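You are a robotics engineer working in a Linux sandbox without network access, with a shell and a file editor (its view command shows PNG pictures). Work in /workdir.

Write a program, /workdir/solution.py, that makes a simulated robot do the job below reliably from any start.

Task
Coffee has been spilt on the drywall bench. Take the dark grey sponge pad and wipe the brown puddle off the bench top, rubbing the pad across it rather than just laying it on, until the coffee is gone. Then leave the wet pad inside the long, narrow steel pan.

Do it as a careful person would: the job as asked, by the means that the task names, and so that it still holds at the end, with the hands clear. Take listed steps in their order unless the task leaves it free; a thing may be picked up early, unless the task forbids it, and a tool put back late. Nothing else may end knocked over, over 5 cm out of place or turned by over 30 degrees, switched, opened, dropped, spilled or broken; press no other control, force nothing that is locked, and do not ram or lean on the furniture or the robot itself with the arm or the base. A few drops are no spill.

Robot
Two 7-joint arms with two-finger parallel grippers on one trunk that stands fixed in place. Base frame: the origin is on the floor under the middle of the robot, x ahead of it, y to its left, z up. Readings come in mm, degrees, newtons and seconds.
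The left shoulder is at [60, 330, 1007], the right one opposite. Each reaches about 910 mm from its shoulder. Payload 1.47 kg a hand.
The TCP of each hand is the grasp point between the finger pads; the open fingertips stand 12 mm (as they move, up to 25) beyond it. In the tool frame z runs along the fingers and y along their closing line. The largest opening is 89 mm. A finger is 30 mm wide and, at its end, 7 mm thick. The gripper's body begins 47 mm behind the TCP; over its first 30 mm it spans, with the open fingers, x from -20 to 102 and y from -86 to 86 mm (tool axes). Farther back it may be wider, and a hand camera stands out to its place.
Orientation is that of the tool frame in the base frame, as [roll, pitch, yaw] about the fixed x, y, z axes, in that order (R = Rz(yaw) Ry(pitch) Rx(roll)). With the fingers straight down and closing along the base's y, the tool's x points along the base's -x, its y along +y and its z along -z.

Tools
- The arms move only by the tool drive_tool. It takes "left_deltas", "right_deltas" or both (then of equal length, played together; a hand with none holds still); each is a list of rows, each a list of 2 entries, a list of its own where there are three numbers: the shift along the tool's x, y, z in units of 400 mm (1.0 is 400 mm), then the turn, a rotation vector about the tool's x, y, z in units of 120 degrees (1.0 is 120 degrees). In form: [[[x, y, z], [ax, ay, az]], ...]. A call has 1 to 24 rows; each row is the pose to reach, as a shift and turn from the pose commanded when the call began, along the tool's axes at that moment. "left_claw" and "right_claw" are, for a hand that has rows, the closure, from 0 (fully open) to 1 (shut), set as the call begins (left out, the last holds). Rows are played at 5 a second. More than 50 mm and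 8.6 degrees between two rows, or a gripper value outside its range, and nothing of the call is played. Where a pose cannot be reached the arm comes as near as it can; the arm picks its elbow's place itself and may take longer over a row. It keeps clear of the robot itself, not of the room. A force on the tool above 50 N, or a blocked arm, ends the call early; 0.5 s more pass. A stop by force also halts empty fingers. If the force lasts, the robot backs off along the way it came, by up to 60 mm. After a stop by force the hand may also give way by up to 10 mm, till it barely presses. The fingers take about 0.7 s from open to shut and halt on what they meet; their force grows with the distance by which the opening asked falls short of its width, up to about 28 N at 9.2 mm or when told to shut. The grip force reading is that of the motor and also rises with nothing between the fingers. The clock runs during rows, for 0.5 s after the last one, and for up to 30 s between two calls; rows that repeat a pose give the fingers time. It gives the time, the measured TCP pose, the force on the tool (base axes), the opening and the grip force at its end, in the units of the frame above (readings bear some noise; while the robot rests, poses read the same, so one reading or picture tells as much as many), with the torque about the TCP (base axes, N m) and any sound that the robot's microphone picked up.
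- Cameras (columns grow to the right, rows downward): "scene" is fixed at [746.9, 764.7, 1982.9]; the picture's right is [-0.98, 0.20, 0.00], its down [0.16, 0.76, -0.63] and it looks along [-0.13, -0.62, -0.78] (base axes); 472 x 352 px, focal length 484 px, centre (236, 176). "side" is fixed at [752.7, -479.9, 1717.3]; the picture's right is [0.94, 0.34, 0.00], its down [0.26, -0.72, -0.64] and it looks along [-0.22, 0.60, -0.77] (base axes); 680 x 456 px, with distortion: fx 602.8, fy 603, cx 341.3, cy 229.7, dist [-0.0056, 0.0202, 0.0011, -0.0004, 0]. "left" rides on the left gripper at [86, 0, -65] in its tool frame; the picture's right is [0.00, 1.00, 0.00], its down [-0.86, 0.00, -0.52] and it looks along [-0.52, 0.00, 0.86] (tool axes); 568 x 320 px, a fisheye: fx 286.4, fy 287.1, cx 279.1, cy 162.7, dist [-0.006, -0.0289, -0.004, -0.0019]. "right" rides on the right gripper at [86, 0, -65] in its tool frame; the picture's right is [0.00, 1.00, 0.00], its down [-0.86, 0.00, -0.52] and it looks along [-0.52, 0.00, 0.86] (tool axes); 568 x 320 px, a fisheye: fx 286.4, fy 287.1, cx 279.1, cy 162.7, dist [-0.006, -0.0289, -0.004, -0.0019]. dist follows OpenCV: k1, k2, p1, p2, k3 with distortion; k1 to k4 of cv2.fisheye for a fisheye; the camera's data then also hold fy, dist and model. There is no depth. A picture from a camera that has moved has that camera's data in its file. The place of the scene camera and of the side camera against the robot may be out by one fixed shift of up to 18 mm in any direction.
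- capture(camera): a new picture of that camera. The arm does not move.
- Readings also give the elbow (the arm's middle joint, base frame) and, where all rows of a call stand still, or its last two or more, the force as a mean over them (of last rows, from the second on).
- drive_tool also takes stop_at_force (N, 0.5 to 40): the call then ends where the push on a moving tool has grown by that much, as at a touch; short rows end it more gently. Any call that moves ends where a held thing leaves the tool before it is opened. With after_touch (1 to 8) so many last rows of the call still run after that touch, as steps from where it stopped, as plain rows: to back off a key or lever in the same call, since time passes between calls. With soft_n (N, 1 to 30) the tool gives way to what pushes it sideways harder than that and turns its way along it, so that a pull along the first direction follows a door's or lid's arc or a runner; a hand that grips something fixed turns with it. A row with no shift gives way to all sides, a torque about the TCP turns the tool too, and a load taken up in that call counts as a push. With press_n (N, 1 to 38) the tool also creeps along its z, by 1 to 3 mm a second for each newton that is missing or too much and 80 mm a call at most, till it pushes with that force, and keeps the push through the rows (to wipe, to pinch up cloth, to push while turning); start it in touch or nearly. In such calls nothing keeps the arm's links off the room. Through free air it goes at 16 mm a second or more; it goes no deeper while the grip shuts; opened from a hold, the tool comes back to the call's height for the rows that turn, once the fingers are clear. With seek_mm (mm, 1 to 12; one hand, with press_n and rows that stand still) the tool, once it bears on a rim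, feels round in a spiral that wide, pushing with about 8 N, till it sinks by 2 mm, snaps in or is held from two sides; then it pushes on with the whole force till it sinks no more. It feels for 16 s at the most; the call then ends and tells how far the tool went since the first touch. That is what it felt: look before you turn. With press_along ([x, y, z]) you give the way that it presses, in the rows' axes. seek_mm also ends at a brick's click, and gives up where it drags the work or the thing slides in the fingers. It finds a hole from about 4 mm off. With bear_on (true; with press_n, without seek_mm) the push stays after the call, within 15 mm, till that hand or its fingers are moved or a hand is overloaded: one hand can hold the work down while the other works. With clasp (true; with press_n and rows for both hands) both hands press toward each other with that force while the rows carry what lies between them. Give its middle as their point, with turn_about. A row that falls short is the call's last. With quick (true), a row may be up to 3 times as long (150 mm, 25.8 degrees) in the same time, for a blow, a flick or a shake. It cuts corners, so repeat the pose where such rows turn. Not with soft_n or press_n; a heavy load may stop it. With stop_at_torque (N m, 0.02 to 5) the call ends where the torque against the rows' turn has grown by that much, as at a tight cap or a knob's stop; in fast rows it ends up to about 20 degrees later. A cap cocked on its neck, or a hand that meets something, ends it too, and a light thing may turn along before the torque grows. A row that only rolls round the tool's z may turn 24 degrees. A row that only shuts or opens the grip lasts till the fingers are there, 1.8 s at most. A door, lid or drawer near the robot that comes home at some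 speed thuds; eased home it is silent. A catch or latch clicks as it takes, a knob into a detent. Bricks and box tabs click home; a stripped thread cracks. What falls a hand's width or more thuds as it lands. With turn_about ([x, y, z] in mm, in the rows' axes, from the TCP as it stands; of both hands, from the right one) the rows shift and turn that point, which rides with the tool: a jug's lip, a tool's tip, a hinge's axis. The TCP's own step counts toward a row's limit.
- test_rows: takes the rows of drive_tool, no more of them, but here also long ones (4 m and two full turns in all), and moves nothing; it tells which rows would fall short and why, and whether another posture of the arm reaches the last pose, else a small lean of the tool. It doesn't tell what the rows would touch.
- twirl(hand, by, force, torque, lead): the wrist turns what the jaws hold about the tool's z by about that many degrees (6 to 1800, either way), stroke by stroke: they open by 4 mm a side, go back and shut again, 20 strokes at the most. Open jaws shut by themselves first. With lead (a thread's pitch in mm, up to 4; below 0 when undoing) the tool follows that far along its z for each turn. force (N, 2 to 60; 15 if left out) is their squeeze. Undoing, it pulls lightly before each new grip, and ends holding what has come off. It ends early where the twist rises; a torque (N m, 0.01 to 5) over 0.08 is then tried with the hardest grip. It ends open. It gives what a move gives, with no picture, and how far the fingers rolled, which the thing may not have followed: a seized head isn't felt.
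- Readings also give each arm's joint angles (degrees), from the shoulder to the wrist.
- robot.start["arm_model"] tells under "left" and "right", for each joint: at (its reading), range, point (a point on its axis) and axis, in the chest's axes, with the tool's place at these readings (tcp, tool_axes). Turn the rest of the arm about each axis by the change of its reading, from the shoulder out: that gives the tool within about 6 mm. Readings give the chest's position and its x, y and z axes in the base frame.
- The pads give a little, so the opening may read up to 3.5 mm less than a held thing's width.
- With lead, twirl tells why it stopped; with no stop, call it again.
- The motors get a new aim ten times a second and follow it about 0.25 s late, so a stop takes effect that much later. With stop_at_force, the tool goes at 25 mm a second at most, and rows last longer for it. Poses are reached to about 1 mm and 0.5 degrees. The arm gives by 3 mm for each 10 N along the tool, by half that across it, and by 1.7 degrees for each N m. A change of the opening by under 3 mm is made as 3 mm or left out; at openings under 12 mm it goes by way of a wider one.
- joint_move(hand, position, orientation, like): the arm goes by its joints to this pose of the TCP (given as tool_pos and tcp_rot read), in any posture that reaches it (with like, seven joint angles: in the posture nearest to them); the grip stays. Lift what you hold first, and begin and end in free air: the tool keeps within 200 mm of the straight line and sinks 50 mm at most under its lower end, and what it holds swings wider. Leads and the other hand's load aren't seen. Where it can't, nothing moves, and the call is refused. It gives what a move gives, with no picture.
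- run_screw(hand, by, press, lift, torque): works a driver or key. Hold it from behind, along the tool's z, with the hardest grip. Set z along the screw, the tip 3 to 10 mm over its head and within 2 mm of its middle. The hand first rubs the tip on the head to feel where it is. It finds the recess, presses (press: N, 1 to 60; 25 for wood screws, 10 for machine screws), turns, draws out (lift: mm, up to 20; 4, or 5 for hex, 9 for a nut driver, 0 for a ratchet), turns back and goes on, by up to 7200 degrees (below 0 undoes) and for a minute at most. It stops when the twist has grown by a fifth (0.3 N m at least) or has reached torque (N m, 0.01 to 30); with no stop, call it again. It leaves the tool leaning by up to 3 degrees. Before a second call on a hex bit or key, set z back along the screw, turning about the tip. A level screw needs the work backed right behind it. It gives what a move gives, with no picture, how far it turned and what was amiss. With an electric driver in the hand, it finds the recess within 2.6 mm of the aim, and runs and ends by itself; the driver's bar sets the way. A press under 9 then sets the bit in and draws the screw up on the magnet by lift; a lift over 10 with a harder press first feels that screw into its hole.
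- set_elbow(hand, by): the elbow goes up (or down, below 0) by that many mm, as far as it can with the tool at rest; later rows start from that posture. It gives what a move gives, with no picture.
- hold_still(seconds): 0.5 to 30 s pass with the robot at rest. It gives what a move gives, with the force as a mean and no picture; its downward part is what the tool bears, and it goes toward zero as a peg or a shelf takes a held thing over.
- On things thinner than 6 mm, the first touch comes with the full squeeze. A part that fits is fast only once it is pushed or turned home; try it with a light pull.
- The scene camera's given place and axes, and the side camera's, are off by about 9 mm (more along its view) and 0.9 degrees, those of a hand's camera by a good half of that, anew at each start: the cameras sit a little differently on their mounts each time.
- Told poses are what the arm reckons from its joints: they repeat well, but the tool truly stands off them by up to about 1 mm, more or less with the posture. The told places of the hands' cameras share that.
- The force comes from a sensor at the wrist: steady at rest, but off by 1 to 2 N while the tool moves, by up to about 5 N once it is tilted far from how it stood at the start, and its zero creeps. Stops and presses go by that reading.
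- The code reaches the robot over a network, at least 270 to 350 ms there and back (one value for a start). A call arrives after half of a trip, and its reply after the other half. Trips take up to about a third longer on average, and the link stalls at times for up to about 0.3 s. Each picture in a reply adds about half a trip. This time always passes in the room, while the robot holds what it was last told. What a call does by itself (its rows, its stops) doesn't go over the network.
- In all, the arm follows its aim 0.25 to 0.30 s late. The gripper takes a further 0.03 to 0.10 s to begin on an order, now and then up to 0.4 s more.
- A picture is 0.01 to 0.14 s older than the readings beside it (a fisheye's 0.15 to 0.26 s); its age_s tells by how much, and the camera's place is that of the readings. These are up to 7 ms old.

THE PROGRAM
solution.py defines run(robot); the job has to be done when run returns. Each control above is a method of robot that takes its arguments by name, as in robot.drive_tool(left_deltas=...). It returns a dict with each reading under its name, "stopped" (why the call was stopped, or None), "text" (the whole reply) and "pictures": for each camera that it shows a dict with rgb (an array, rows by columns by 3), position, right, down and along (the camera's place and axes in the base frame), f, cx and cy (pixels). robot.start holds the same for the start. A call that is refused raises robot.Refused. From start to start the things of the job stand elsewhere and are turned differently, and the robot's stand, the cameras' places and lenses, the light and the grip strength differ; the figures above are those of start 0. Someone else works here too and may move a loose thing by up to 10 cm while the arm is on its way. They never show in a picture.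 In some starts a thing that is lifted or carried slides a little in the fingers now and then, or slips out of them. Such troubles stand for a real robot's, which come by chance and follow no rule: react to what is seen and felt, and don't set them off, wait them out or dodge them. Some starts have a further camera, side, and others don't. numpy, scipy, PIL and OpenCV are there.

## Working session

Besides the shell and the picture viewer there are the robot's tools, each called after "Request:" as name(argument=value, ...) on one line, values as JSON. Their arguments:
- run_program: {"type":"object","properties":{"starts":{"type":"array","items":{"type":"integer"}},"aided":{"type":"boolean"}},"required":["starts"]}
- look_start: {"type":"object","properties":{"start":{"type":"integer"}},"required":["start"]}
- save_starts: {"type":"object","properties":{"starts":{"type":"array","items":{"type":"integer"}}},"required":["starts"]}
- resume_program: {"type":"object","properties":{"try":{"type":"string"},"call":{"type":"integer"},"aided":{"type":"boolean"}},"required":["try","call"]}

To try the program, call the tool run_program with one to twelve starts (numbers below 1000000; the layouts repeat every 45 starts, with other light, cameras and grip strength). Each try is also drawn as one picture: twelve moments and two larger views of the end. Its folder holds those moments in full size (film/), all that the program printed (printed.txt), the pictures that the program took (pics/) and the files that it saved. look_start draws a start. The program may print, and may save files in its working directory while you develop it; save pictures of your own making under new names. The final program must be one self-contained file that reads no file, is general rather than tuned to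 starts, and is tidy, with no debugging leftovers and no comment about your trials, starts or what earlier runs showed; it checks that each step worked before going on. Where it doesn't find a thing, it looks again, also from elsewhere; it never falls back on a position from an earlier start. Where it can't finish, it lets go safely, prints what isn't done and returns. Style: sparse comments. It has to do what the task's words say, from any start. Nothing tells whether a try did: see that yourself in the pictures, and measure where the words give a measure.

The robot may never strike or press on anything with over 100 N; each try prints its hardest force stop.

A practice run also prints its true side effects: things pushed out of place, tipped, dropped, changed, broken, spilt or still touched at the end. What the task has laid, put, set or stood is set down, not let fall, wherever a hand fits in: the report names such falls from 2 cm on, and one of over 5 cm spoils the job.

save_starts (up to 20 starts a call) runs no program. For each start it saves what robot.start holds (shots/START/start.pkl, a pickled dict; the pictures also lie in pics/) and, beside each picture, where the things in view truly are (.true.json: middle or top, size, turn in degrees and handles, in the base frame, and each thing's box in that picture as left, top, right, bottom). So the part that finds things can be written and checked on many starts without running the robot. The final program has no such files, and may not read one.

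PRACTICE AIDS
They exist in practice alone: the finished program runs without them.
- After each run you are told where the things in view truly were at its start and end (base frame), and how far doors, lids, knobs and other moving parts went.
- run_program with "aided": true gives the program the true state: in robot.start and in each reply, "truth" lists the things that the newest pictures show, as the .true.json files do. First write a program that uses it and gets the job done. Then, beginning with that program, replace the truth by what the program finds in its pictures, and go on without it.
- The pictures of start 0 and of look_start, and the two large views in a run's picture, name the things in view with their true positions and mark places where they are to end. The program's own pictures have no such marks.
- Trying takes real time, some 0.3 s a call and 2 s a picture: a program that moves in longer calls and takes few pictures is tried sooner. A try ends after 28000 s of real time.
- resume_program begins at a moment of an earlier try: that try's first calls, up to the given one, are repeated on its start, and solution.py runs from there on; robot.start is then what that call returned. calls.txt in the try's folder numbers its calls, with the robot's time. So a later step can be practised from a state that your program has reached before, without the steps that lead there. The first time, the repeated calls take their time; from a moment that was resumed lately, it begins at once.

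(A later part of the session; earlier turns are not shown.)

View /workdir/dev/m.png

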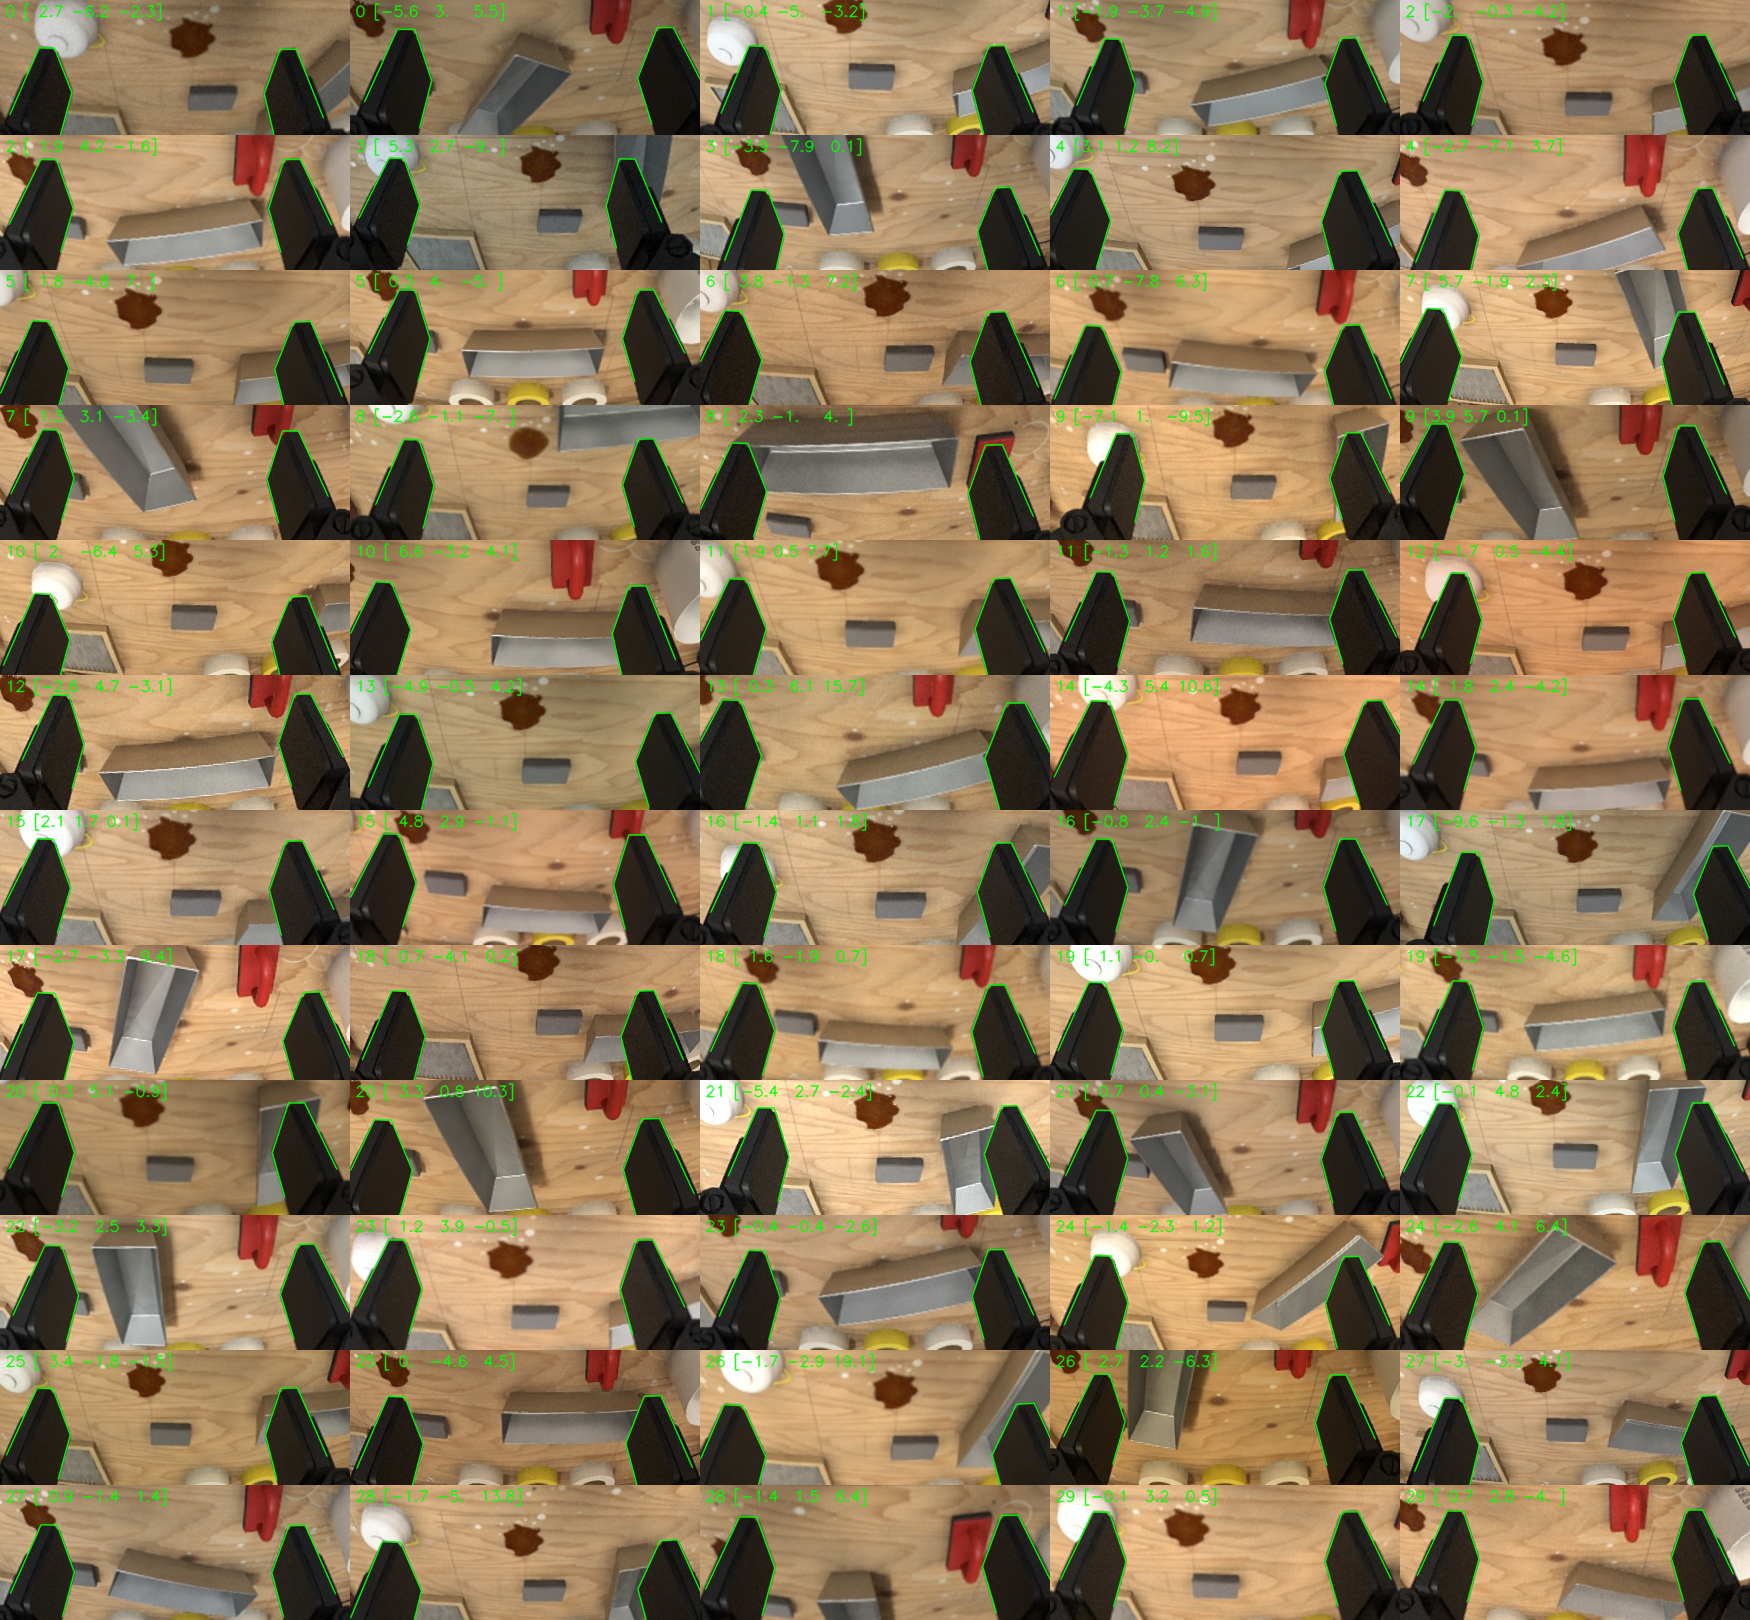

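View /workdir/dev/m1.png

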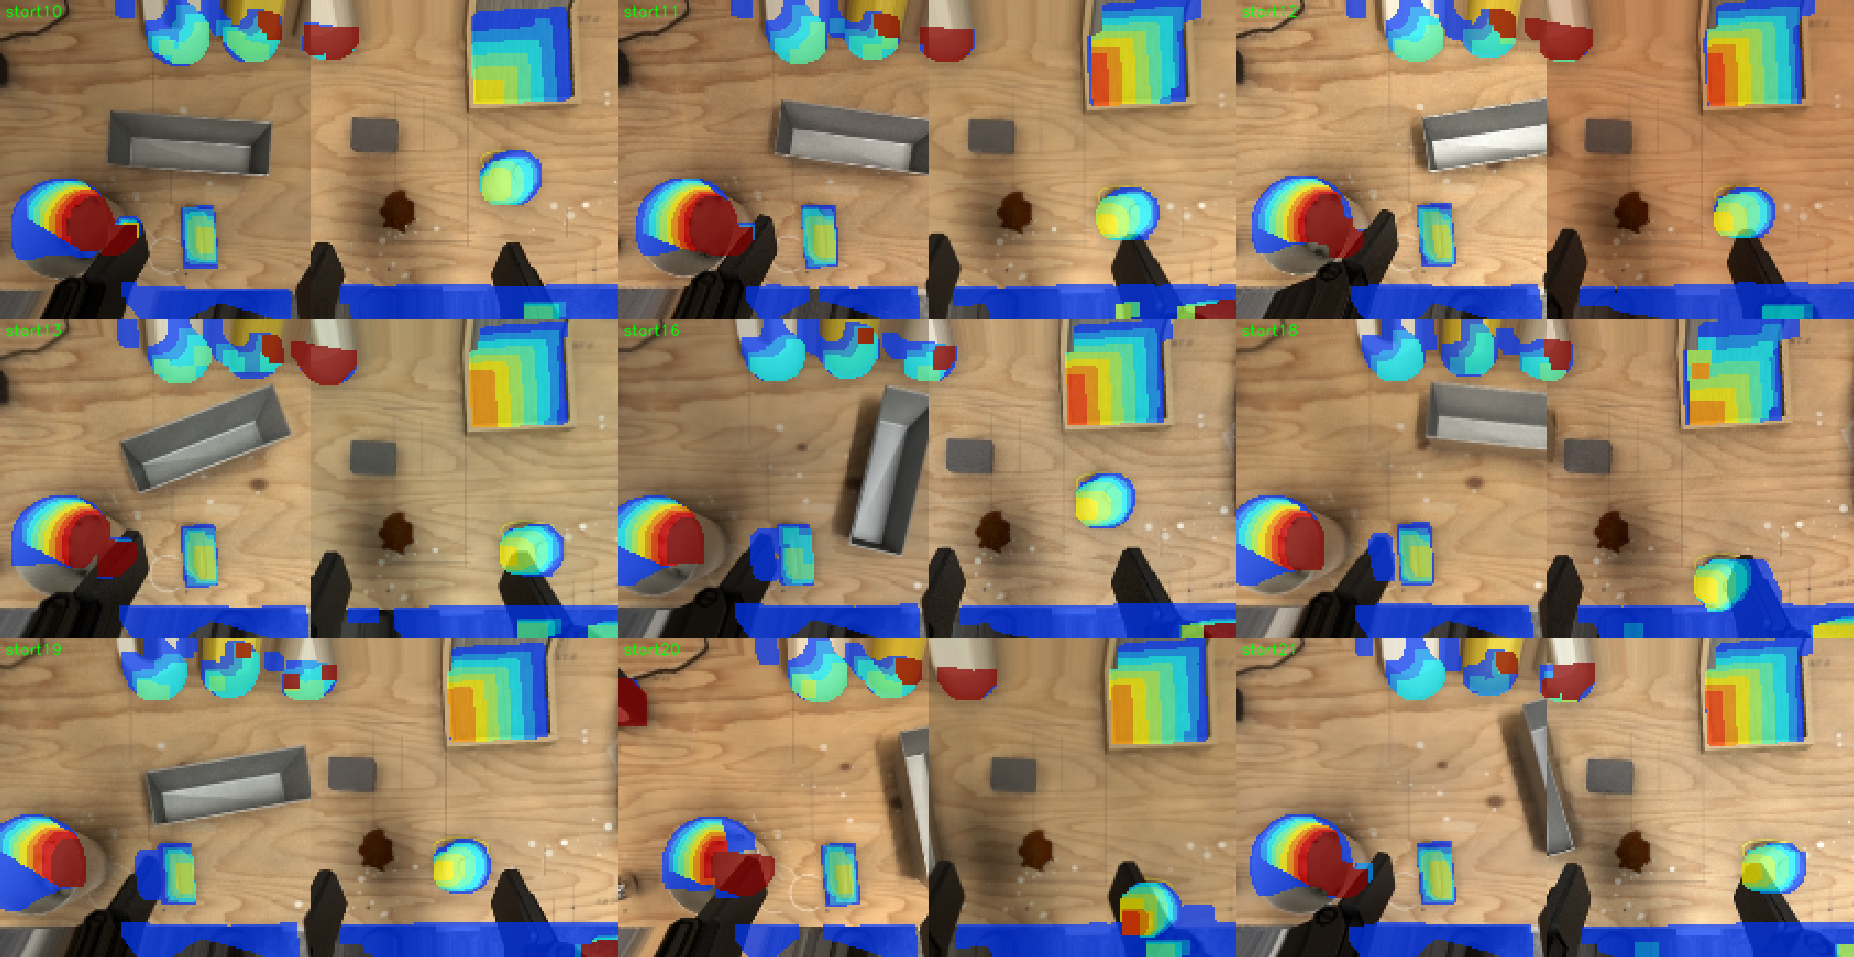

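```bash
cd /workdir && ls && wc -l src/*.py dev/*.py && cat src/a_base.py src/b_arm.py
```

```text
dev
pics
runs
shots
solution.py
src
start0
   93 src/a_base.py
  112 src/b_arm.py
  133 src/c_plan.py
  210 src/d_sight.py
   25 src/z_dev.py
   71 dev/base.py
   33 dev/cam.py
   21 dev/caps.py
   19 dev/e1.py
   28 dev/e2.py
   20 dev/e3.py
   36 dev/e4.py
   27 dev/e5.py
   46 dev/e6.py
  150 dev/e7.py
   17 dev/held.py
   42 dev/lab.py
   18 dev/mont.py
   78 dev/motion0.py
   20 dev/reach.py
   13 dev/summ.py
   13 dev/top.py
    4 dev/util.py
 1229 total
"""Wipe the coffee off the bench with the sponge, then set the sponge down in the steel pan.

One hand takes the sponge by its width and wipes. That grip is too wide for the pan, so the
other hand takes the sponge over by its thickness and stands it on the pan's floor.
Lengths are in mm; a pose is a pair of a position and a matrix whose columns are the axes.
"""
from itertools import product

import cv2
import numpy as np
from scipy import ndimage
from scipy.optimize import least_squares, minimize
from scipy.spatial.transform import Rotation

HANDS = ("right", "left")
INWARD = {"right": 1, "left": -1}
OTHER = {"right": "left", "left": "right"}
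UP = np.array([0.0, 0.0, 1.0])
OPEN = 88.9
BENCH = 900.0
SPONGE = np.array([100.0, 68.0, 26.0])
PAN_RIM = np.array([154.0, 51.5, BENCH + 78])  # half length, half width, height
PAN_FLOOR = np.array([136.0, 33.5, BENCH + 4])


class Trouble(Exception):
    pass


def unit(v):
    return np.asarray(v, float) / np.linalg.norm(v)


def spin(v):
    return cv2.Rodrigues(np.radians(np.asarray(v, float)))[0]


def turn_of(R):
    return np.degrees(Rotation.from_matrix(R).as_rotvec())


def heading(yaw):
    return np.array([np.cos(np.radians(yaw)), np.sin(np.radians(yaw)), 0.0])


def yaw_of(v):
    return np.degrees(np.arctan2(v[1], v[0]))


def downward(yaw, pitch=0.0, roll=0.0):
    """Tool axes with x along yaw; pitch swings the fingers toward x, roll toward y."""
    return spin(yaw * UP) @ np.diag([1.0, -1.0, -1.0]) @ spin([0, pitch, 0]) @ spin([-roll, 0, 0])


def placed(points, pose):
    return points @ pose[1].T + pose[0]


def joined(outer, inner):
    return placed(inner[0], outer), outer[1] @ inner[1]


def inverse(pose):
    return -pose[0] @ pose[1], pose[1].T


def shifted(pose, by):
    return pose[0] + by, pose[1]


def lattice(*axes):
    return np.stack(np.meshgrid(*axes, indexing="ij"), -1).reshape(-1, len(axes)).astype(float)


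def box(size, n=2):
    return lattice(*[np.linspace(-s / 2, s / 2, n) for s in size])


def fingertip(width):
    """How far the fingertips stand beyond the TCP at this opening."""
    return np.sqrt(55 ** 2 - (35.5 - (OPEN - width) / 2) ** 2) - 30


def hand_points(width):
    """Points on the outside of the gripper and its camera, in the tool frame."""
    tip, back = fingertip(width), np.linspace(0, 64, 9)
    outer = width / 2 + np.interp(back, [0, 8, 16, 36, 64], [7, 8, 12, 12, 36])
    fingers = [(x, s * y, tip - b) for b, y in zip(back, outer) for x in (-15, 15) for s in (-1, 1)]
    knuckles = lattice([-20, 0, 20], (width / 2 + 42) * np.array([-1, -0.5, 0.5, 1]), [-50, -77])
    body = lattice([-40, 0, 40], [-52, 0, 52], [-75, -130, -190, -250])
    camera = lattice([70, 86, 102], [-20, 0, 20], [-47, -80])
    block = lattice([-80], [-22, 22], [-80, -130])
    return np.vstack([fingers, knuckles, body, camera, block])


class Arm:
    """One arm: its readings, its reach and smooth moves of its tool."""

    def __init__(self, robot, name, readings):
        self.robot, self.name, self.readings = robot, name, readings
        self.inward = INWARD[name]
        self.shoulder = np.array(readings["chest position"]) + [60, -330 * self.inward, 0]
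        self.aim = self.pose
        self.lost = False

    @property
    def pose(self):
        turn = Rotation.from_euler("xyz", self.readings[self.name + "_tcp_rot"], degrees=True)
        return np.array(self.readings[self.name + "_tool_pos"], float), turn.as_matrix()

    @property
    def width(self):
        return self.readings[self.name + "_width"]

    @property
    def squeeze(self):
        return self.readings[self.name + "_grasp_force"]

    @property
    def force(self):
        return np.array(self.readings[self.name + "_wrist_force"], float)

    def spheres(self, outside):
        """Spheres that cover the fingers and, for a camera outside this hand, the whole arm."""
        pose, half, tip = self.pose, self.width / 2, fingertip(self.width)
        parts = [(placed(lattice([-11, -4, 4, 11], [-half - 4, half + 4], tip - np.arange(3, 48, 6)), pose), 7),
                 (placed(lattice([0], [-half - 30, -half - 14, half + 14, half + 30], [tip - 46, tip - 64]), pose), 19)]
        if outside:
            wrist, elbow = pose[0] - 247 * pose[1][:, 2], np.array(self.readings[self.name + "_elbow"])
            parts += [(placed(lattice([-45, 0, 45, 90], [0], [-70, -105]), pose), 42),
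                      (placed(lattice([0], [0], np.arange(-100, -250, -35)), pose), 70),
                      (np.vstack([np.linspace(wrist, elbow, 8), np.linspace(elbow, self.shoulder, 6)]), 95)]
        return parts

    def spare(self, pose):
        """How much farther the arm could stretch at this pose."""
        fingers = pose[1][:, 2]
        v = pose[0] - 247 * fingers - self.shoulder
        along = v @ fingers
        across = np.sqrt(np.maximum((v * v).sum(-1) - along ** 2, 0))
        return 648 - np.hypot(along, across - 76)

    def within_reach(self, pose, spare=6):
        back = unit((self.shoulder - pose[0]) * [1, 1, 0])
        for _ in range(40):
            lack = spare - self.spare(pose)
            if lack < 0.3:
                break
            pose = shifted(pose, lack * back)
        return pose

    def swing(self, R):
        """Axes as a lean from the vertical and a yaw, counted the way the wrist can turn."""
        axis = np.cross(-UP, R[:, 2])
        lean = np.degrees(np.arccos(np.clip(-R[2, 2], -1, 1))) * axis / max(np.linalg.norm(axis), 1e-9)
        yaw = self.inward * yaw_of(spin(-lean) @ R[:, 0])
        return np.r_[lean[:2], self.inward * ((yaw + 165) % 360 - 165)]

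    def can_turn_to(self, pose):
        outward = yaw_of(pose[0] - self.shoulder)
        yaw = self.inward * self.swing(pose[1])[2]
        return abs(yaw) < 162 and -160 < yaw - self.inward * outward + 12 < 160

    def path(self, goals, step, turn):
        poses, (p, R) = [], self.aim
        for goal in goals:
            a, b = self.swing(R), self.swing(goal[1])
            angle = np.linalg.norm((b - a)[:2]) + abs(b[2] - a[2])
            n = int(max(np.linalg.norm(goal[0] - p) / step, angle / turn)) + 1
            for t in np.arange(1, n + 1) / n:
                s = a + t * (b - a)
                poses.append(self.within_reach((p + t * (goal[0] - p), spin([s[0], s[1], 0]) @ downward(s[2])), 3))
            p, R = goal
        return poses

    def play(self, poses, **options):
        """Drives through the poses; tells whether the last one was reached."""
        for first in range(0, len(poses), 24):
            part = poses[first:first + 24]
            steps = [joined(inverse(self.aim), pose) for pose in part]
            rows = [[(p / 400).tolist(), (turn_of(R) / 120).tolist()] for p, R in steps]
            reply = self.robot.drive_tool(**{self.name + "_deltas": rows}, **options)
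            self.readings.update(reply)
            self.lost |= "held thing" in (reply["stopped"] or "")
            p, R = joined(inverse(self.pose), part[-1])
            arrived = not reply["stopped"] and np.linalg.norm(p) < 7 and np.linalg.norm(turn_of(R)) < 4
            self.aim = part[-1] if arrived else self.pose
            log(self.name, np.round(self.pose[0]), np.round(self.swing(self.pose[1])), "F", self.force, "w", self.width, "g", self.squeeze, "t", reply["time"], reply["stopped"] or "", "" if arrived else [l for l in reply["text"].split("\n") if not l.startswith(("time", "left_", "right_", "chest"))])  # DEV
            if not arrived:
                return False
        return True

    def move(self, *goals, step=35, turn=8, **options):
        return self.play(self.path(goals, step, turn), **options)

    def grip(self, width):
        self.play([self.aim] * 4, **{self.name + "_claw": float(np.clip(1 - width / OPEN, 0, 1))})

    def travel(self, goal, height=BENCH + 170):
        """Goes to the goal over the top of everything on the bench."""
        for _ in range(3):
            ends = [self.within_reach(shifted(pose, max(height - pose[0][2], 0) * UP)) for pose in (self.aim, goal)]
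            if self.move(*ends, goal):
                return True
        return False
```

```bash
cd /workdir && cat src/c_plan.py src/z_dev.py
```

```text
def pan_walls(points, pan):
    """Signed distances beyond the pan's ends and sides, and the height over its rim."""
    local = placed(points, inverse(pan))
    z = points[..., 2]
    share = np.clip((z - PAN_FLOOR[2]) / (PAN_RIM[2] - PAN_FLOOR[2]), 0, 1)[..., None]
    half = PAN_FLOOR[:2] + share * (PAN_RIM[:2] - PAN_FLOOR[:2])
    return np.abs(local[..., :2]) - half, z - PAN_RIM[2]


def room_outside(points, pan):
    beyond, above = pan_walls(points, pan)
    return np.hypot(np.linalg.norm(np.maximum(beyond, 0), axis=-1), np.maximum(above, 0)).min(-1)


def room_inside(points, pan):
    beyond, above = pan_walls(points, pan)
    inside = -beyond.max(-1) - 5
    return np.where(above > 0, np.hypot(above, np.maximum(inside, 0)), inside).min(-1)


def resting(R, points, height):
    """The height of the TCP at which the lowest of the points is at the given height."""
    return height - (points @ R[2]).min()


def is_flat(sponge):
    return abs(sponge[1][2, 2]) > 0.7


def plan_grasp(arm, sponge, room):
    """A pose that straddles the sponge near one end, or None."""
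    flat = is_flat(sponge)
    yaw, best = yaw_of(sponge[1][:, 0]), (np.inf, None)
    opened, closed = hand_points(OPEN), hand_points(50 if flat else 18)
    for flip, pitch, roll in product((0, 180), (0, -6, 6, -12, 12, -18, 18), (0, -3, 3, -6, 6)):
        R = downward(yaw + flip, pitch, roll)
        p = sponge[0] - (17 if flat else 0) * heading(yaw + flip)
        p[2] = resting(R, closed, BENCH + (5 if flat else 44))
        p -= (p[2] - BENCH - (17 if flat else 56)) * R[:, 2] * [1, 1, 0]
        if arm.spare((p + 20 * UP, R)) < 4 or not arm.can_turn_to((p, R)):
            continue
        free = room(placed(opened, (p, R)))
        cost = abs(pitch) + 3 * abs(roll) + 3 * max(20 - free, 0) + abs(arm.swing(R)[2] - 40 * arm.inward) / 30
        if free > 4 and cost < best[0]:
            best = cost, (p, R)
    return best[1]


def plan_pull(arm, sponge, room):
    """A pose with the fingertips just behind the sponge, and the shift that draws it nearer."""
    outward = yaw_of(sponge[0] - arm.shoulder)
    faces = yaw_of(sponge[1][:, 0]) + 90 * np.arange(4)
    faces = (faces - outward + 180) % 360 - 180 + outward
    points, best = hand_points(36), (np.inf, None)
    for yaw, pitch in product(faces[np.abs(faces - outward) < 50], (30, 36, 42, 48, 54, 60)):
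        R, away = downward(yaw, pitch), heading(yaw)
        depth = (placed(box(SPONGE), sponge) @ away).max() - sponge[0] @ away
        low = points[np.argmin(points @ R[2])] @ R.T * [1, 1, 0]
        low = (low @ away) * away
        p = sponge[0] + (depth + 14) * away - low
        p[2] = resting(R, points, BENCH + 7)
        if arm.spare((p + 30 * UP, R)) < 4:
            continue
        for length in range(100, 30, -10):
            pull = -length * away
            swept = np.vstack([placed(points, (p + t * pull, R)) for t in (0, 0.5, 1)] + [placed(box(SPONGE, 4), shifted(sponge, pull + 14 * away))])
            cost = pitch + 2 * max(20 - room(swept), 0) + abs(yaw - outward) / 3 + abs(length - np.clip(np.linalg.norm(sponge[0] - arm.shoulder) - 722, 50, 100))
            if room(swept) > 4 and cost < best[0]:
                best = cost, ((p, R), pull)
    return best[1]


def plan_set_down(arm, held, pan):
    """The poses over the pan and on its floor for a sponge held by its thickness, or None."""
    sponge = placed(box(SPONGE, 5), held)
    shut, parted = np.vstack([hand_points(20), sponge]), hand_points(36)
    spots = placed(lattice(np.linspace(-72, 72, 9), [-12, -6, 0, 6, 12], [0]), pan)
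    along, across = np.abs(placed(spots, inverse(pan)))[:, :2].T
    yaw, best = yaw_of(pan[1][:, 0]), (np.inf, None)
    tilts = sorted(product(range(-30, 31, 6), range(-36, 37, 4)), key=lambda t: abs(t[0]) + abs(t[1]))
    for (pitch, roll), flip in product(tilts, (0, 180)):
        if abs(pitch) + abs(roll) >= best[0]:
            break
        R = downward(yaw + flip, pitch, roll)
        foot = sponge[np.argsort(sponge @ R[2])[:25]].mean(0) @ R.T
        p = spots - foot
        p[:, 2] = resting(R, sponge, PAN_FLOOR[2])
        reached = arm.spare((p, R)) > 10
        if not reached.any() or not arm.can_turn_to((p[reached][0], R)):
            continue
        for lean in (0, 0.5, 1):
            lift = (PAN_RIM[2] - PAN_FLOOR[2] + 12) * (UP + lean * R[:, 2] * [1, 1, 0] / R[2, 2])
            free = np.min([room_inside((p + t * lift)[:, None] + points @ R.T, pan)
                           for points, ts in ((shut, (0.1, 0.4, 0.7)), (parted, (0, 0.2))) for t in ts], 0)
            cost = abs(pitch) + abs(roll) + 4 * np.maximum(12 - free, 0) + along / 25 + across / 6 + lean
            cost[~reached | (arm.spare((p + lift, R)) < 6) | (free < -2)] = np.inf
            i = np.argmin(cost)
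            if cost[i] < best[0]:
                best = cost[i], ((p[i] + lift, R), (p[i], R))
                log("    plan", pitch, roll, flip, lean, "free", round(free[i], 1), "along", along[i], across[i], level=1)  # DEV
    return best[1]


def plan_wipe(arm, held, level, coffee, room):
    """Tool poses that rub the sponge, with the axes `level` turned about the vertical, over the coffee."""
    points = np.vstack([placed(hand_points(50), inverse(held)), box(SPONGE, 4)])
    height = BENCH + np.abs(level[2]) @ SPONGE / 2
    best = np.inf, None
    for turn in sorted(range(-180, 180, 15), key=abs):
        axes = spin(turn * UP) @ level
        long = heading(yaw_of(axes[:, 0]))
        across = np.cross(UP, long)
        spread = coffee @ np.column_stack([long, across])[:2]
        middle, half = (spread.max(0) + spread.min(0)) / 2, np.ptp(spread, axis=0) / 2
        for over, shift in product((36, 20, 4), product((0, -15, 15, -30, 30), (0, -20, 20))):
            cost = abs(turn) / 6 + (36 - over) + np.abs(shift).sum()
            if cost >= best[0]:
                continue
            lane, stroke = max(half[0] - 36 + over / 2, over / 4), half[1] + over
            centre = (middle[0] + shift[0]) * long + (middle[1] + shift[1]) * across + height * UP
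            spots = centre + lattice([-lane, lane], [-stroke, 0, stroke]) @ [long, across]
            tool = joined((spots, axes), inverse(held))
            if arm.spare(tool).min() < 8 or not arm.can_turn_to((tool[0][0], tool[1])):
                continue
            free = room((spots[:, None] + points @ axes.T).reshape(-1, 3))
            cost += 3 * max(18 - free, 0)
            if free > 4 and cost < best[0]:
                short = max(half[1], 15) / stroke
                course = [(0, short), (0, -short), (0, short), (0, -1), (1, 1), (1, -1), (-1, 1), (-1, -1), (0, 1), (0, -1), (0, 0)]
                best = cost, [joined((centre + a * lane * long + b * stroke * across, axes), inverse(held)) for a, b in course]
    return best[1]


import pickle as _pickle
_count = [0]


def log(*a, level=0):
    if not level:
        np.set_printoptions(precision=1, suppress=True, linewidth=250)
        with open('log.txt', 'a') as f:
            print(*a, file=f)


def keep(camera, reply, extra=None):
    _count[0] += 1
    d = {k: v for k, v in reply.items() if k not in ("pictures", "text", "arm_model")}
    d["picture"] = reply["pictures"][camera]
    d["camera"] = camera
    d["extra"] = extra
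    _pickle.dump(d, open("cap_%03d_%s.pkl" % (_count[0], camera), "wb"))
    for t in reply.get("truth") or []:
        if "sponge" in t["name"]:
            log("      true sponge", t["centre"], t["corners"], t["top_z"])
        if "pan" in t["name"]:
            log("      true pan", t["centre"], t["yaw"])
```

```bash
cd /workdir && cat src/d_sight.py
```

```text
def warmth(rgb):
    return np.log((rgb[..., 0] + 4) / (rgb[..., 2] + 4))


class Picture:
    """A picture with its camera; `seen` marks the pixels that the robot does not cover."""

    def __init__(self, data, correction=np.zeros(6)):
        self.rgb = np.asarray(data["rgb"], np.float32)[:, :, :3]
        self.told = np.array(data["position"], float), np.array([data["right"], data["down"], data["along"]], float).T
        self.focal = np.array([data["f"], data.get("fy", data["f"])], float)
        self.centre = np.array([data["cx"], data["cy"]], float)
        self.fisheye = data.get("model") == "fisheye"
        self.dist = np.array(data.get("dist", [0] * 5), float)
        self.seen = np.ones(self.rgb.shape[:2], np.float32)
        self.wood = None
        self.correct(correction)

    def correct(self, correction):
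        self.pose = joined(self.told, (correction[:3], spin(correction[3:])))

    def project(self, points):
        q, k = placed(points, inverse(self.pose)), self.dist
        r = np.hypot(q[..., 0], q[..., 1]) + 1e-9
        angle = np.arctan2(r, q[..., 2])
        if self.fisheye:
            s = np.minimum(angle, 1.1) ** 2
            scale = angle * (1 + s * (k[0] + s * (k[1] + s * (k[2] + s * k[3]))))
        else:
            scale = np.tan(np.minimum(angle, 1.3))
            s = np.minimum(scale, 0.8) ** 2
            scale = scale * (1 + s * (k[0] + s * (k[1] + s * k[4])))
        return q[..., :2] * (scale / r)[..., None] * self.focal + self.centre

    def hide(self, centres, radius):
        local = placed(centres, inverse(self.pose))
        for (u, v), q in zip(self.project(centres), local):
            if q[2] > radius:
                size = self.focal[0] * radius / (np.linalg.norm(q) if self.fisheye else q[2])
                cv2.circle(self.seen, (int(u), int(v)), int(1.1 * size) + 1, 0, -1)

    def sample(self, points):
        """The colours at a grid of points, and how well each is seen."""
        uv = self.project(points).astype(np.float32)
        seen = cv2.remap(self.seen, uv[..., 0], uv[..., 1], cv2.INTER_LINEAR)
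        if self.fisheye:
            seen *= np.linalg.norm((uv - self.centre) / self.focal, axis=-1) < 1.0
        return cv2.remap(self.rgb, uv[..., 0], uv[..., 1], cv2.INTER_LINEAR, borderMode=cv2.BORDER_REPLICATE), seen

    def bench_colour(self):
        rgb, seen = self.sample(plane((720, 0), (200, 450), BENCH, 5))
        rgb = rgb[seen > 0.9]
        warm = warmth(rgb) > np.percentile(warmth(rgb), 70) - 0.2
        return np.median(rgb[warm], axis=0)

    def greyness(self, rgb):
        """0 for the colour of the bench, about 1 for grey, below 0 for brown and red."""
        shade = 0.14 / np.clip(self.lightness(rgb), 0.17, 1) - 0.14
        return (warmth(self.wood) - warmth(rgb)) / 0.55 + shade

    def hue(self, rgb):
        """How much redder and how much yellower than the bench."""
        ratio = np.log((rgb + 4) / (self.wood + 4))
        return ratio[..., 0] - ratio[..., 1], ratio[..., 1] - ratio[..., 2]

    def lightness(self, rgb):
        return rgb.mean(-1) / self.wood.mean()


def plane(centre, half, height, step):
    xs, ys = [c + step * np.arange(-int(h / step), int(h / step) + 1) for c, h in zip(centre, half)]
    return lattice(xs, ys, [height]).reshape(len(xs), len(ys), 3)


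def ramp(value, low, high):
    return np.clip((value - low) / (high - low), 0, 1)


def mount_correction(picture, tool):
    """How a hand camera sits off its told place, from the outline of its open fingers."""
    corners = np.array([(15, 51.5, -22), (15, 51.5, 11.5), (15, 44.5, 12), (-14.5, 44.5, 12), (-15, 44.5, -12)])
    at = np.r_[np.linspace(0.03, 0.9, 12), np.linspace(1.2, 1.8, 5), np.linspace(2.1, 2.9, 10), np.linspace(3.15, 3.95, 8)]
    outline = np.array([[np.interp(at + d, range(5), c) for c in corners.T] for d in (0, 0.01)]).transpose(0, 2, 1)
    outline = placed(np.stack([outline, outline[::-1] * [1, -1, 1]], 1), tool)
    light = ramp(picture.lightness(picture.rgb), 0.22, 0.55)
    spread = np.array([4, 4, 4, 0.3, 0.3, 0.3])

    def cost(x, image, gap):
        picture.correct(x * spread)
        uv, ahead = picture.project(outline)
        normal = (ahead - uv)[..., ::-1] * [-1, 1]
        normal *= gap / np.linalg.norm(normal, axis=-1, keepdims=True)
        sides = [ndimage.map_coordinates(image, (uv + s * normal).T[::-1], order=1, mode="nearest") for s in (1, -1)]
        return (sides[1] - sides[0]).mean() + 0.004 * x @ x

    x = np.zeros(6)
    for blur in (10, 4, 1.5):
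        fit = minimize(cost, x, (cv2.GaussianBlur(light, (0, 0), blur), blur), method="BFGS", options={"eps": 0.003})
        x = fit.x
    log("   mount", x * spread, fit.fun)  # DEV
    return x * spread if fit.fun < -0.2 else np.zeros(6)


def match_rectangle(pictures, likeness, size, height, centre, reach, yaws, step):
    """The best place for a level rectangle with `likeness` high inside and low around it.

    Returns its pose, how well it fits (1 at best) and how much of it is seen."""
    margin = 6 + 0.1 * size[1]
    half = np.asarray(reach) + np.hypot(*size) / 2 + margin + 2 * step
    grid = plane(centre, np.broadcast_to(half, 2), height, step)
    total = np.zeros(grid.shape[:2] + (2,), np.float32)
    for picture in pictures:
        rgb, seen = picture.sample(grid)
        total += np.dstack([(2 * likeness(picture, rgb) - 1) * seen, seen])
    total = cv2.GaussianBlur(total / np.maximum(total[..., 1:], 1), (0, 0), max(2 / step, 0.6))
    inner = [2 * int(s / step / 2) + 1 for s in size]
    outer = [n + 2 * round(margin / step) for n in inner]
    span = int(np.hypot(*grid.shape[:2]) / 2) if step > 2 else grid.shape[0] // 2
    offsets = lattice(*[np.arange(-span, span + 1)] * 2).reshape(2 * span + 1, -1, 2)
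    best = -np.inf, None
    for yaw in yaws:
        turned = offsets @ spin(yaw * UP)[:2, :2].T
        rows, columns = (turned + np.array(grid.shape[:2]) // 2).astype(np.float32).transpose(2, 0, 1)
        layers = cv2.remap(total, columns, rows, cv2.INTER_LINEAR)
        inside, whole = [cv2.boxFilter(layers, -1, (n[1], n[0]), normalize=False, borderType=cv2.BORDER_CONSTANT) for n in (inner, outer)]
        around, inside = (whole - inside) / (np.prod(outer) - np.prod(inner)), inside / np.prod(inner)
        score = np.where((np.abs(turned) * step <= reach).all(-1), inside[..., 0] - around[..., 0], -9)
        at = np.unravel_index(np.argmax(score), score.shape)
        if score[at] > best[0]:
            pose = np.r_[centre[:2] + step * turned[at], height], spin(yaw * UP)
            fit = (inside[at][0] / max(inside[at][1], 0.05) - around[at][0] / max(around[at][1], 0.05)) / 2
            best = score[at], (pose, fit, min(inside[at][1], around[at][1]))
    return best[1]


def locate(pictures, likeness, size, height, near, reach):
    near = np.asarray(near, float)
    pose = match_rectangle(pictures, likeness, size, height, near, reach, range(0, 180, 4), 4)[0]
    yaws = yaw_of(pose[1][:, 0]) + np.arange(-4, 4.1, 0.5)
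    return match_rectangle(pictures, likeness, size, height, pose[0], 10, yaws, 1)


def like_steel(picture, rgb):
    return ramp(picture.greyness(rgb), 0.25, 0.6)


def like_sponge(picture, rgb):
    return like_steel(picture, rgb) * ramp(picture.lightness(rgb), 1.05, 0.85)


def brownness(picture, rgb):
    """About 0 for the bench and for red or yellow things, above 1 for coffee."""
    return np.minimum(-picture.greyness(rgb), 5 * np.minimum(*picture.hue(rgb)))


def find_coffee(pictures, centre, half, level, least):
    """Patches of at least `least` mm2 that look browner than `level`, largest first."""
    grid = plane(centre, half, BENCH, 1.5)
    brown = np.zeros(grid.shape[:2])
    for picture in pictures:
        rgb, seen = picture.sample(grid)
        brown = np.maximum(brown, seen * brownness(picture, cv2.GaussianBlur(rgb, (0, 0), 1)))
    labels, count = ndimage.label(brown > level)
    sizes = np.bincount(labels.ravel())
    return [grid[labels == n][:, :2] for n in sorted(range(1, count + 1), key=lambda n: -sizes[n]) if sizes[n] * 1.5 ** 2 >= least]


def shows_sponge_inside(picture, pan):
    """The foam is a shade redder than the steel around it."""
    rgb, seen = picture.sample(placed(plane((0, 0), (136, 44), 0, 2), pan))
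    rgb = cv2.GaussianBlur(rgb, (0, 0), 1.5)
    red = np.log((rgb[..., 0] + 4) / (rgb[..., 1] + 4))
    red = np.clip(red - np.percentile(red, 30, axis=0), -0.03, 0.07) * seen * like_steel(picture, rgb)
    score = cv2.boxFilter(red, -1, (7, 35), borderType=cv2.BORDER_CONSTANT).max()
    log("   inside score", score)  # DEV
    return score > 0.027


class Clutter:
    """The room taken by other things: the space through which no camera sees bare bench."""
    STEP, LAYER = 5, 15

    def __init__(self, from_above, from_aside, known):
        self.grid = plane((720, 0), (360, 700), BENCH, self.STEP)
        taken, nearest = np.zeros(known(self.grid).shape, bool), np.inf
        for picture in from_above:
            covered, seen = self.evidence(picture, 4)
            distance = np.where(seen, np.linalg.norm(self.grid - picture.pose[0], axis=-1), np.inf)
            taken, nearest = np.where(distance < nearest, covered, taken), np.minimum(nearest, distance)
        taken &= ~known(self.grid)
        layers = []
        for layer in range(11):
            for picture in from_above + from_aside if layer > 1 else []:
                covered, seen = self.evidence(picture, (layer - 0.5) * self.LAYER)
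                taken &= covered | ~seen
            taken = ndimage.binary_opening(taken, np.ones((5, 5)))
            layers.append(ndimage.distance_transform_edt(~taken) * self.STEP - 8 if taken.any() else taken + 99.0)
        self.distance = np.array(layers)

    def evidence(self, picture, height):
        rgb, seen = picture.sample(self.grid + height * UP)
        red, yellow = picture.hue(rgb)
        return (np.abs(picture.greyness(rgb) + 0.1) > 0.42) | (red - yellow > 0.25), seen > 0.9

    def room(self, points):
        cells = np.round((points - self.grid[0, 0] - 15 * UP) / [self.STEP, self.STEP, self.LAYER]).astype(int)
        i, j, k = np.clip(cells, 0, np.array(self.distance.shape)[[1, 2, 0]] - 1).T
        return self.distance[k, i, j].min()
```

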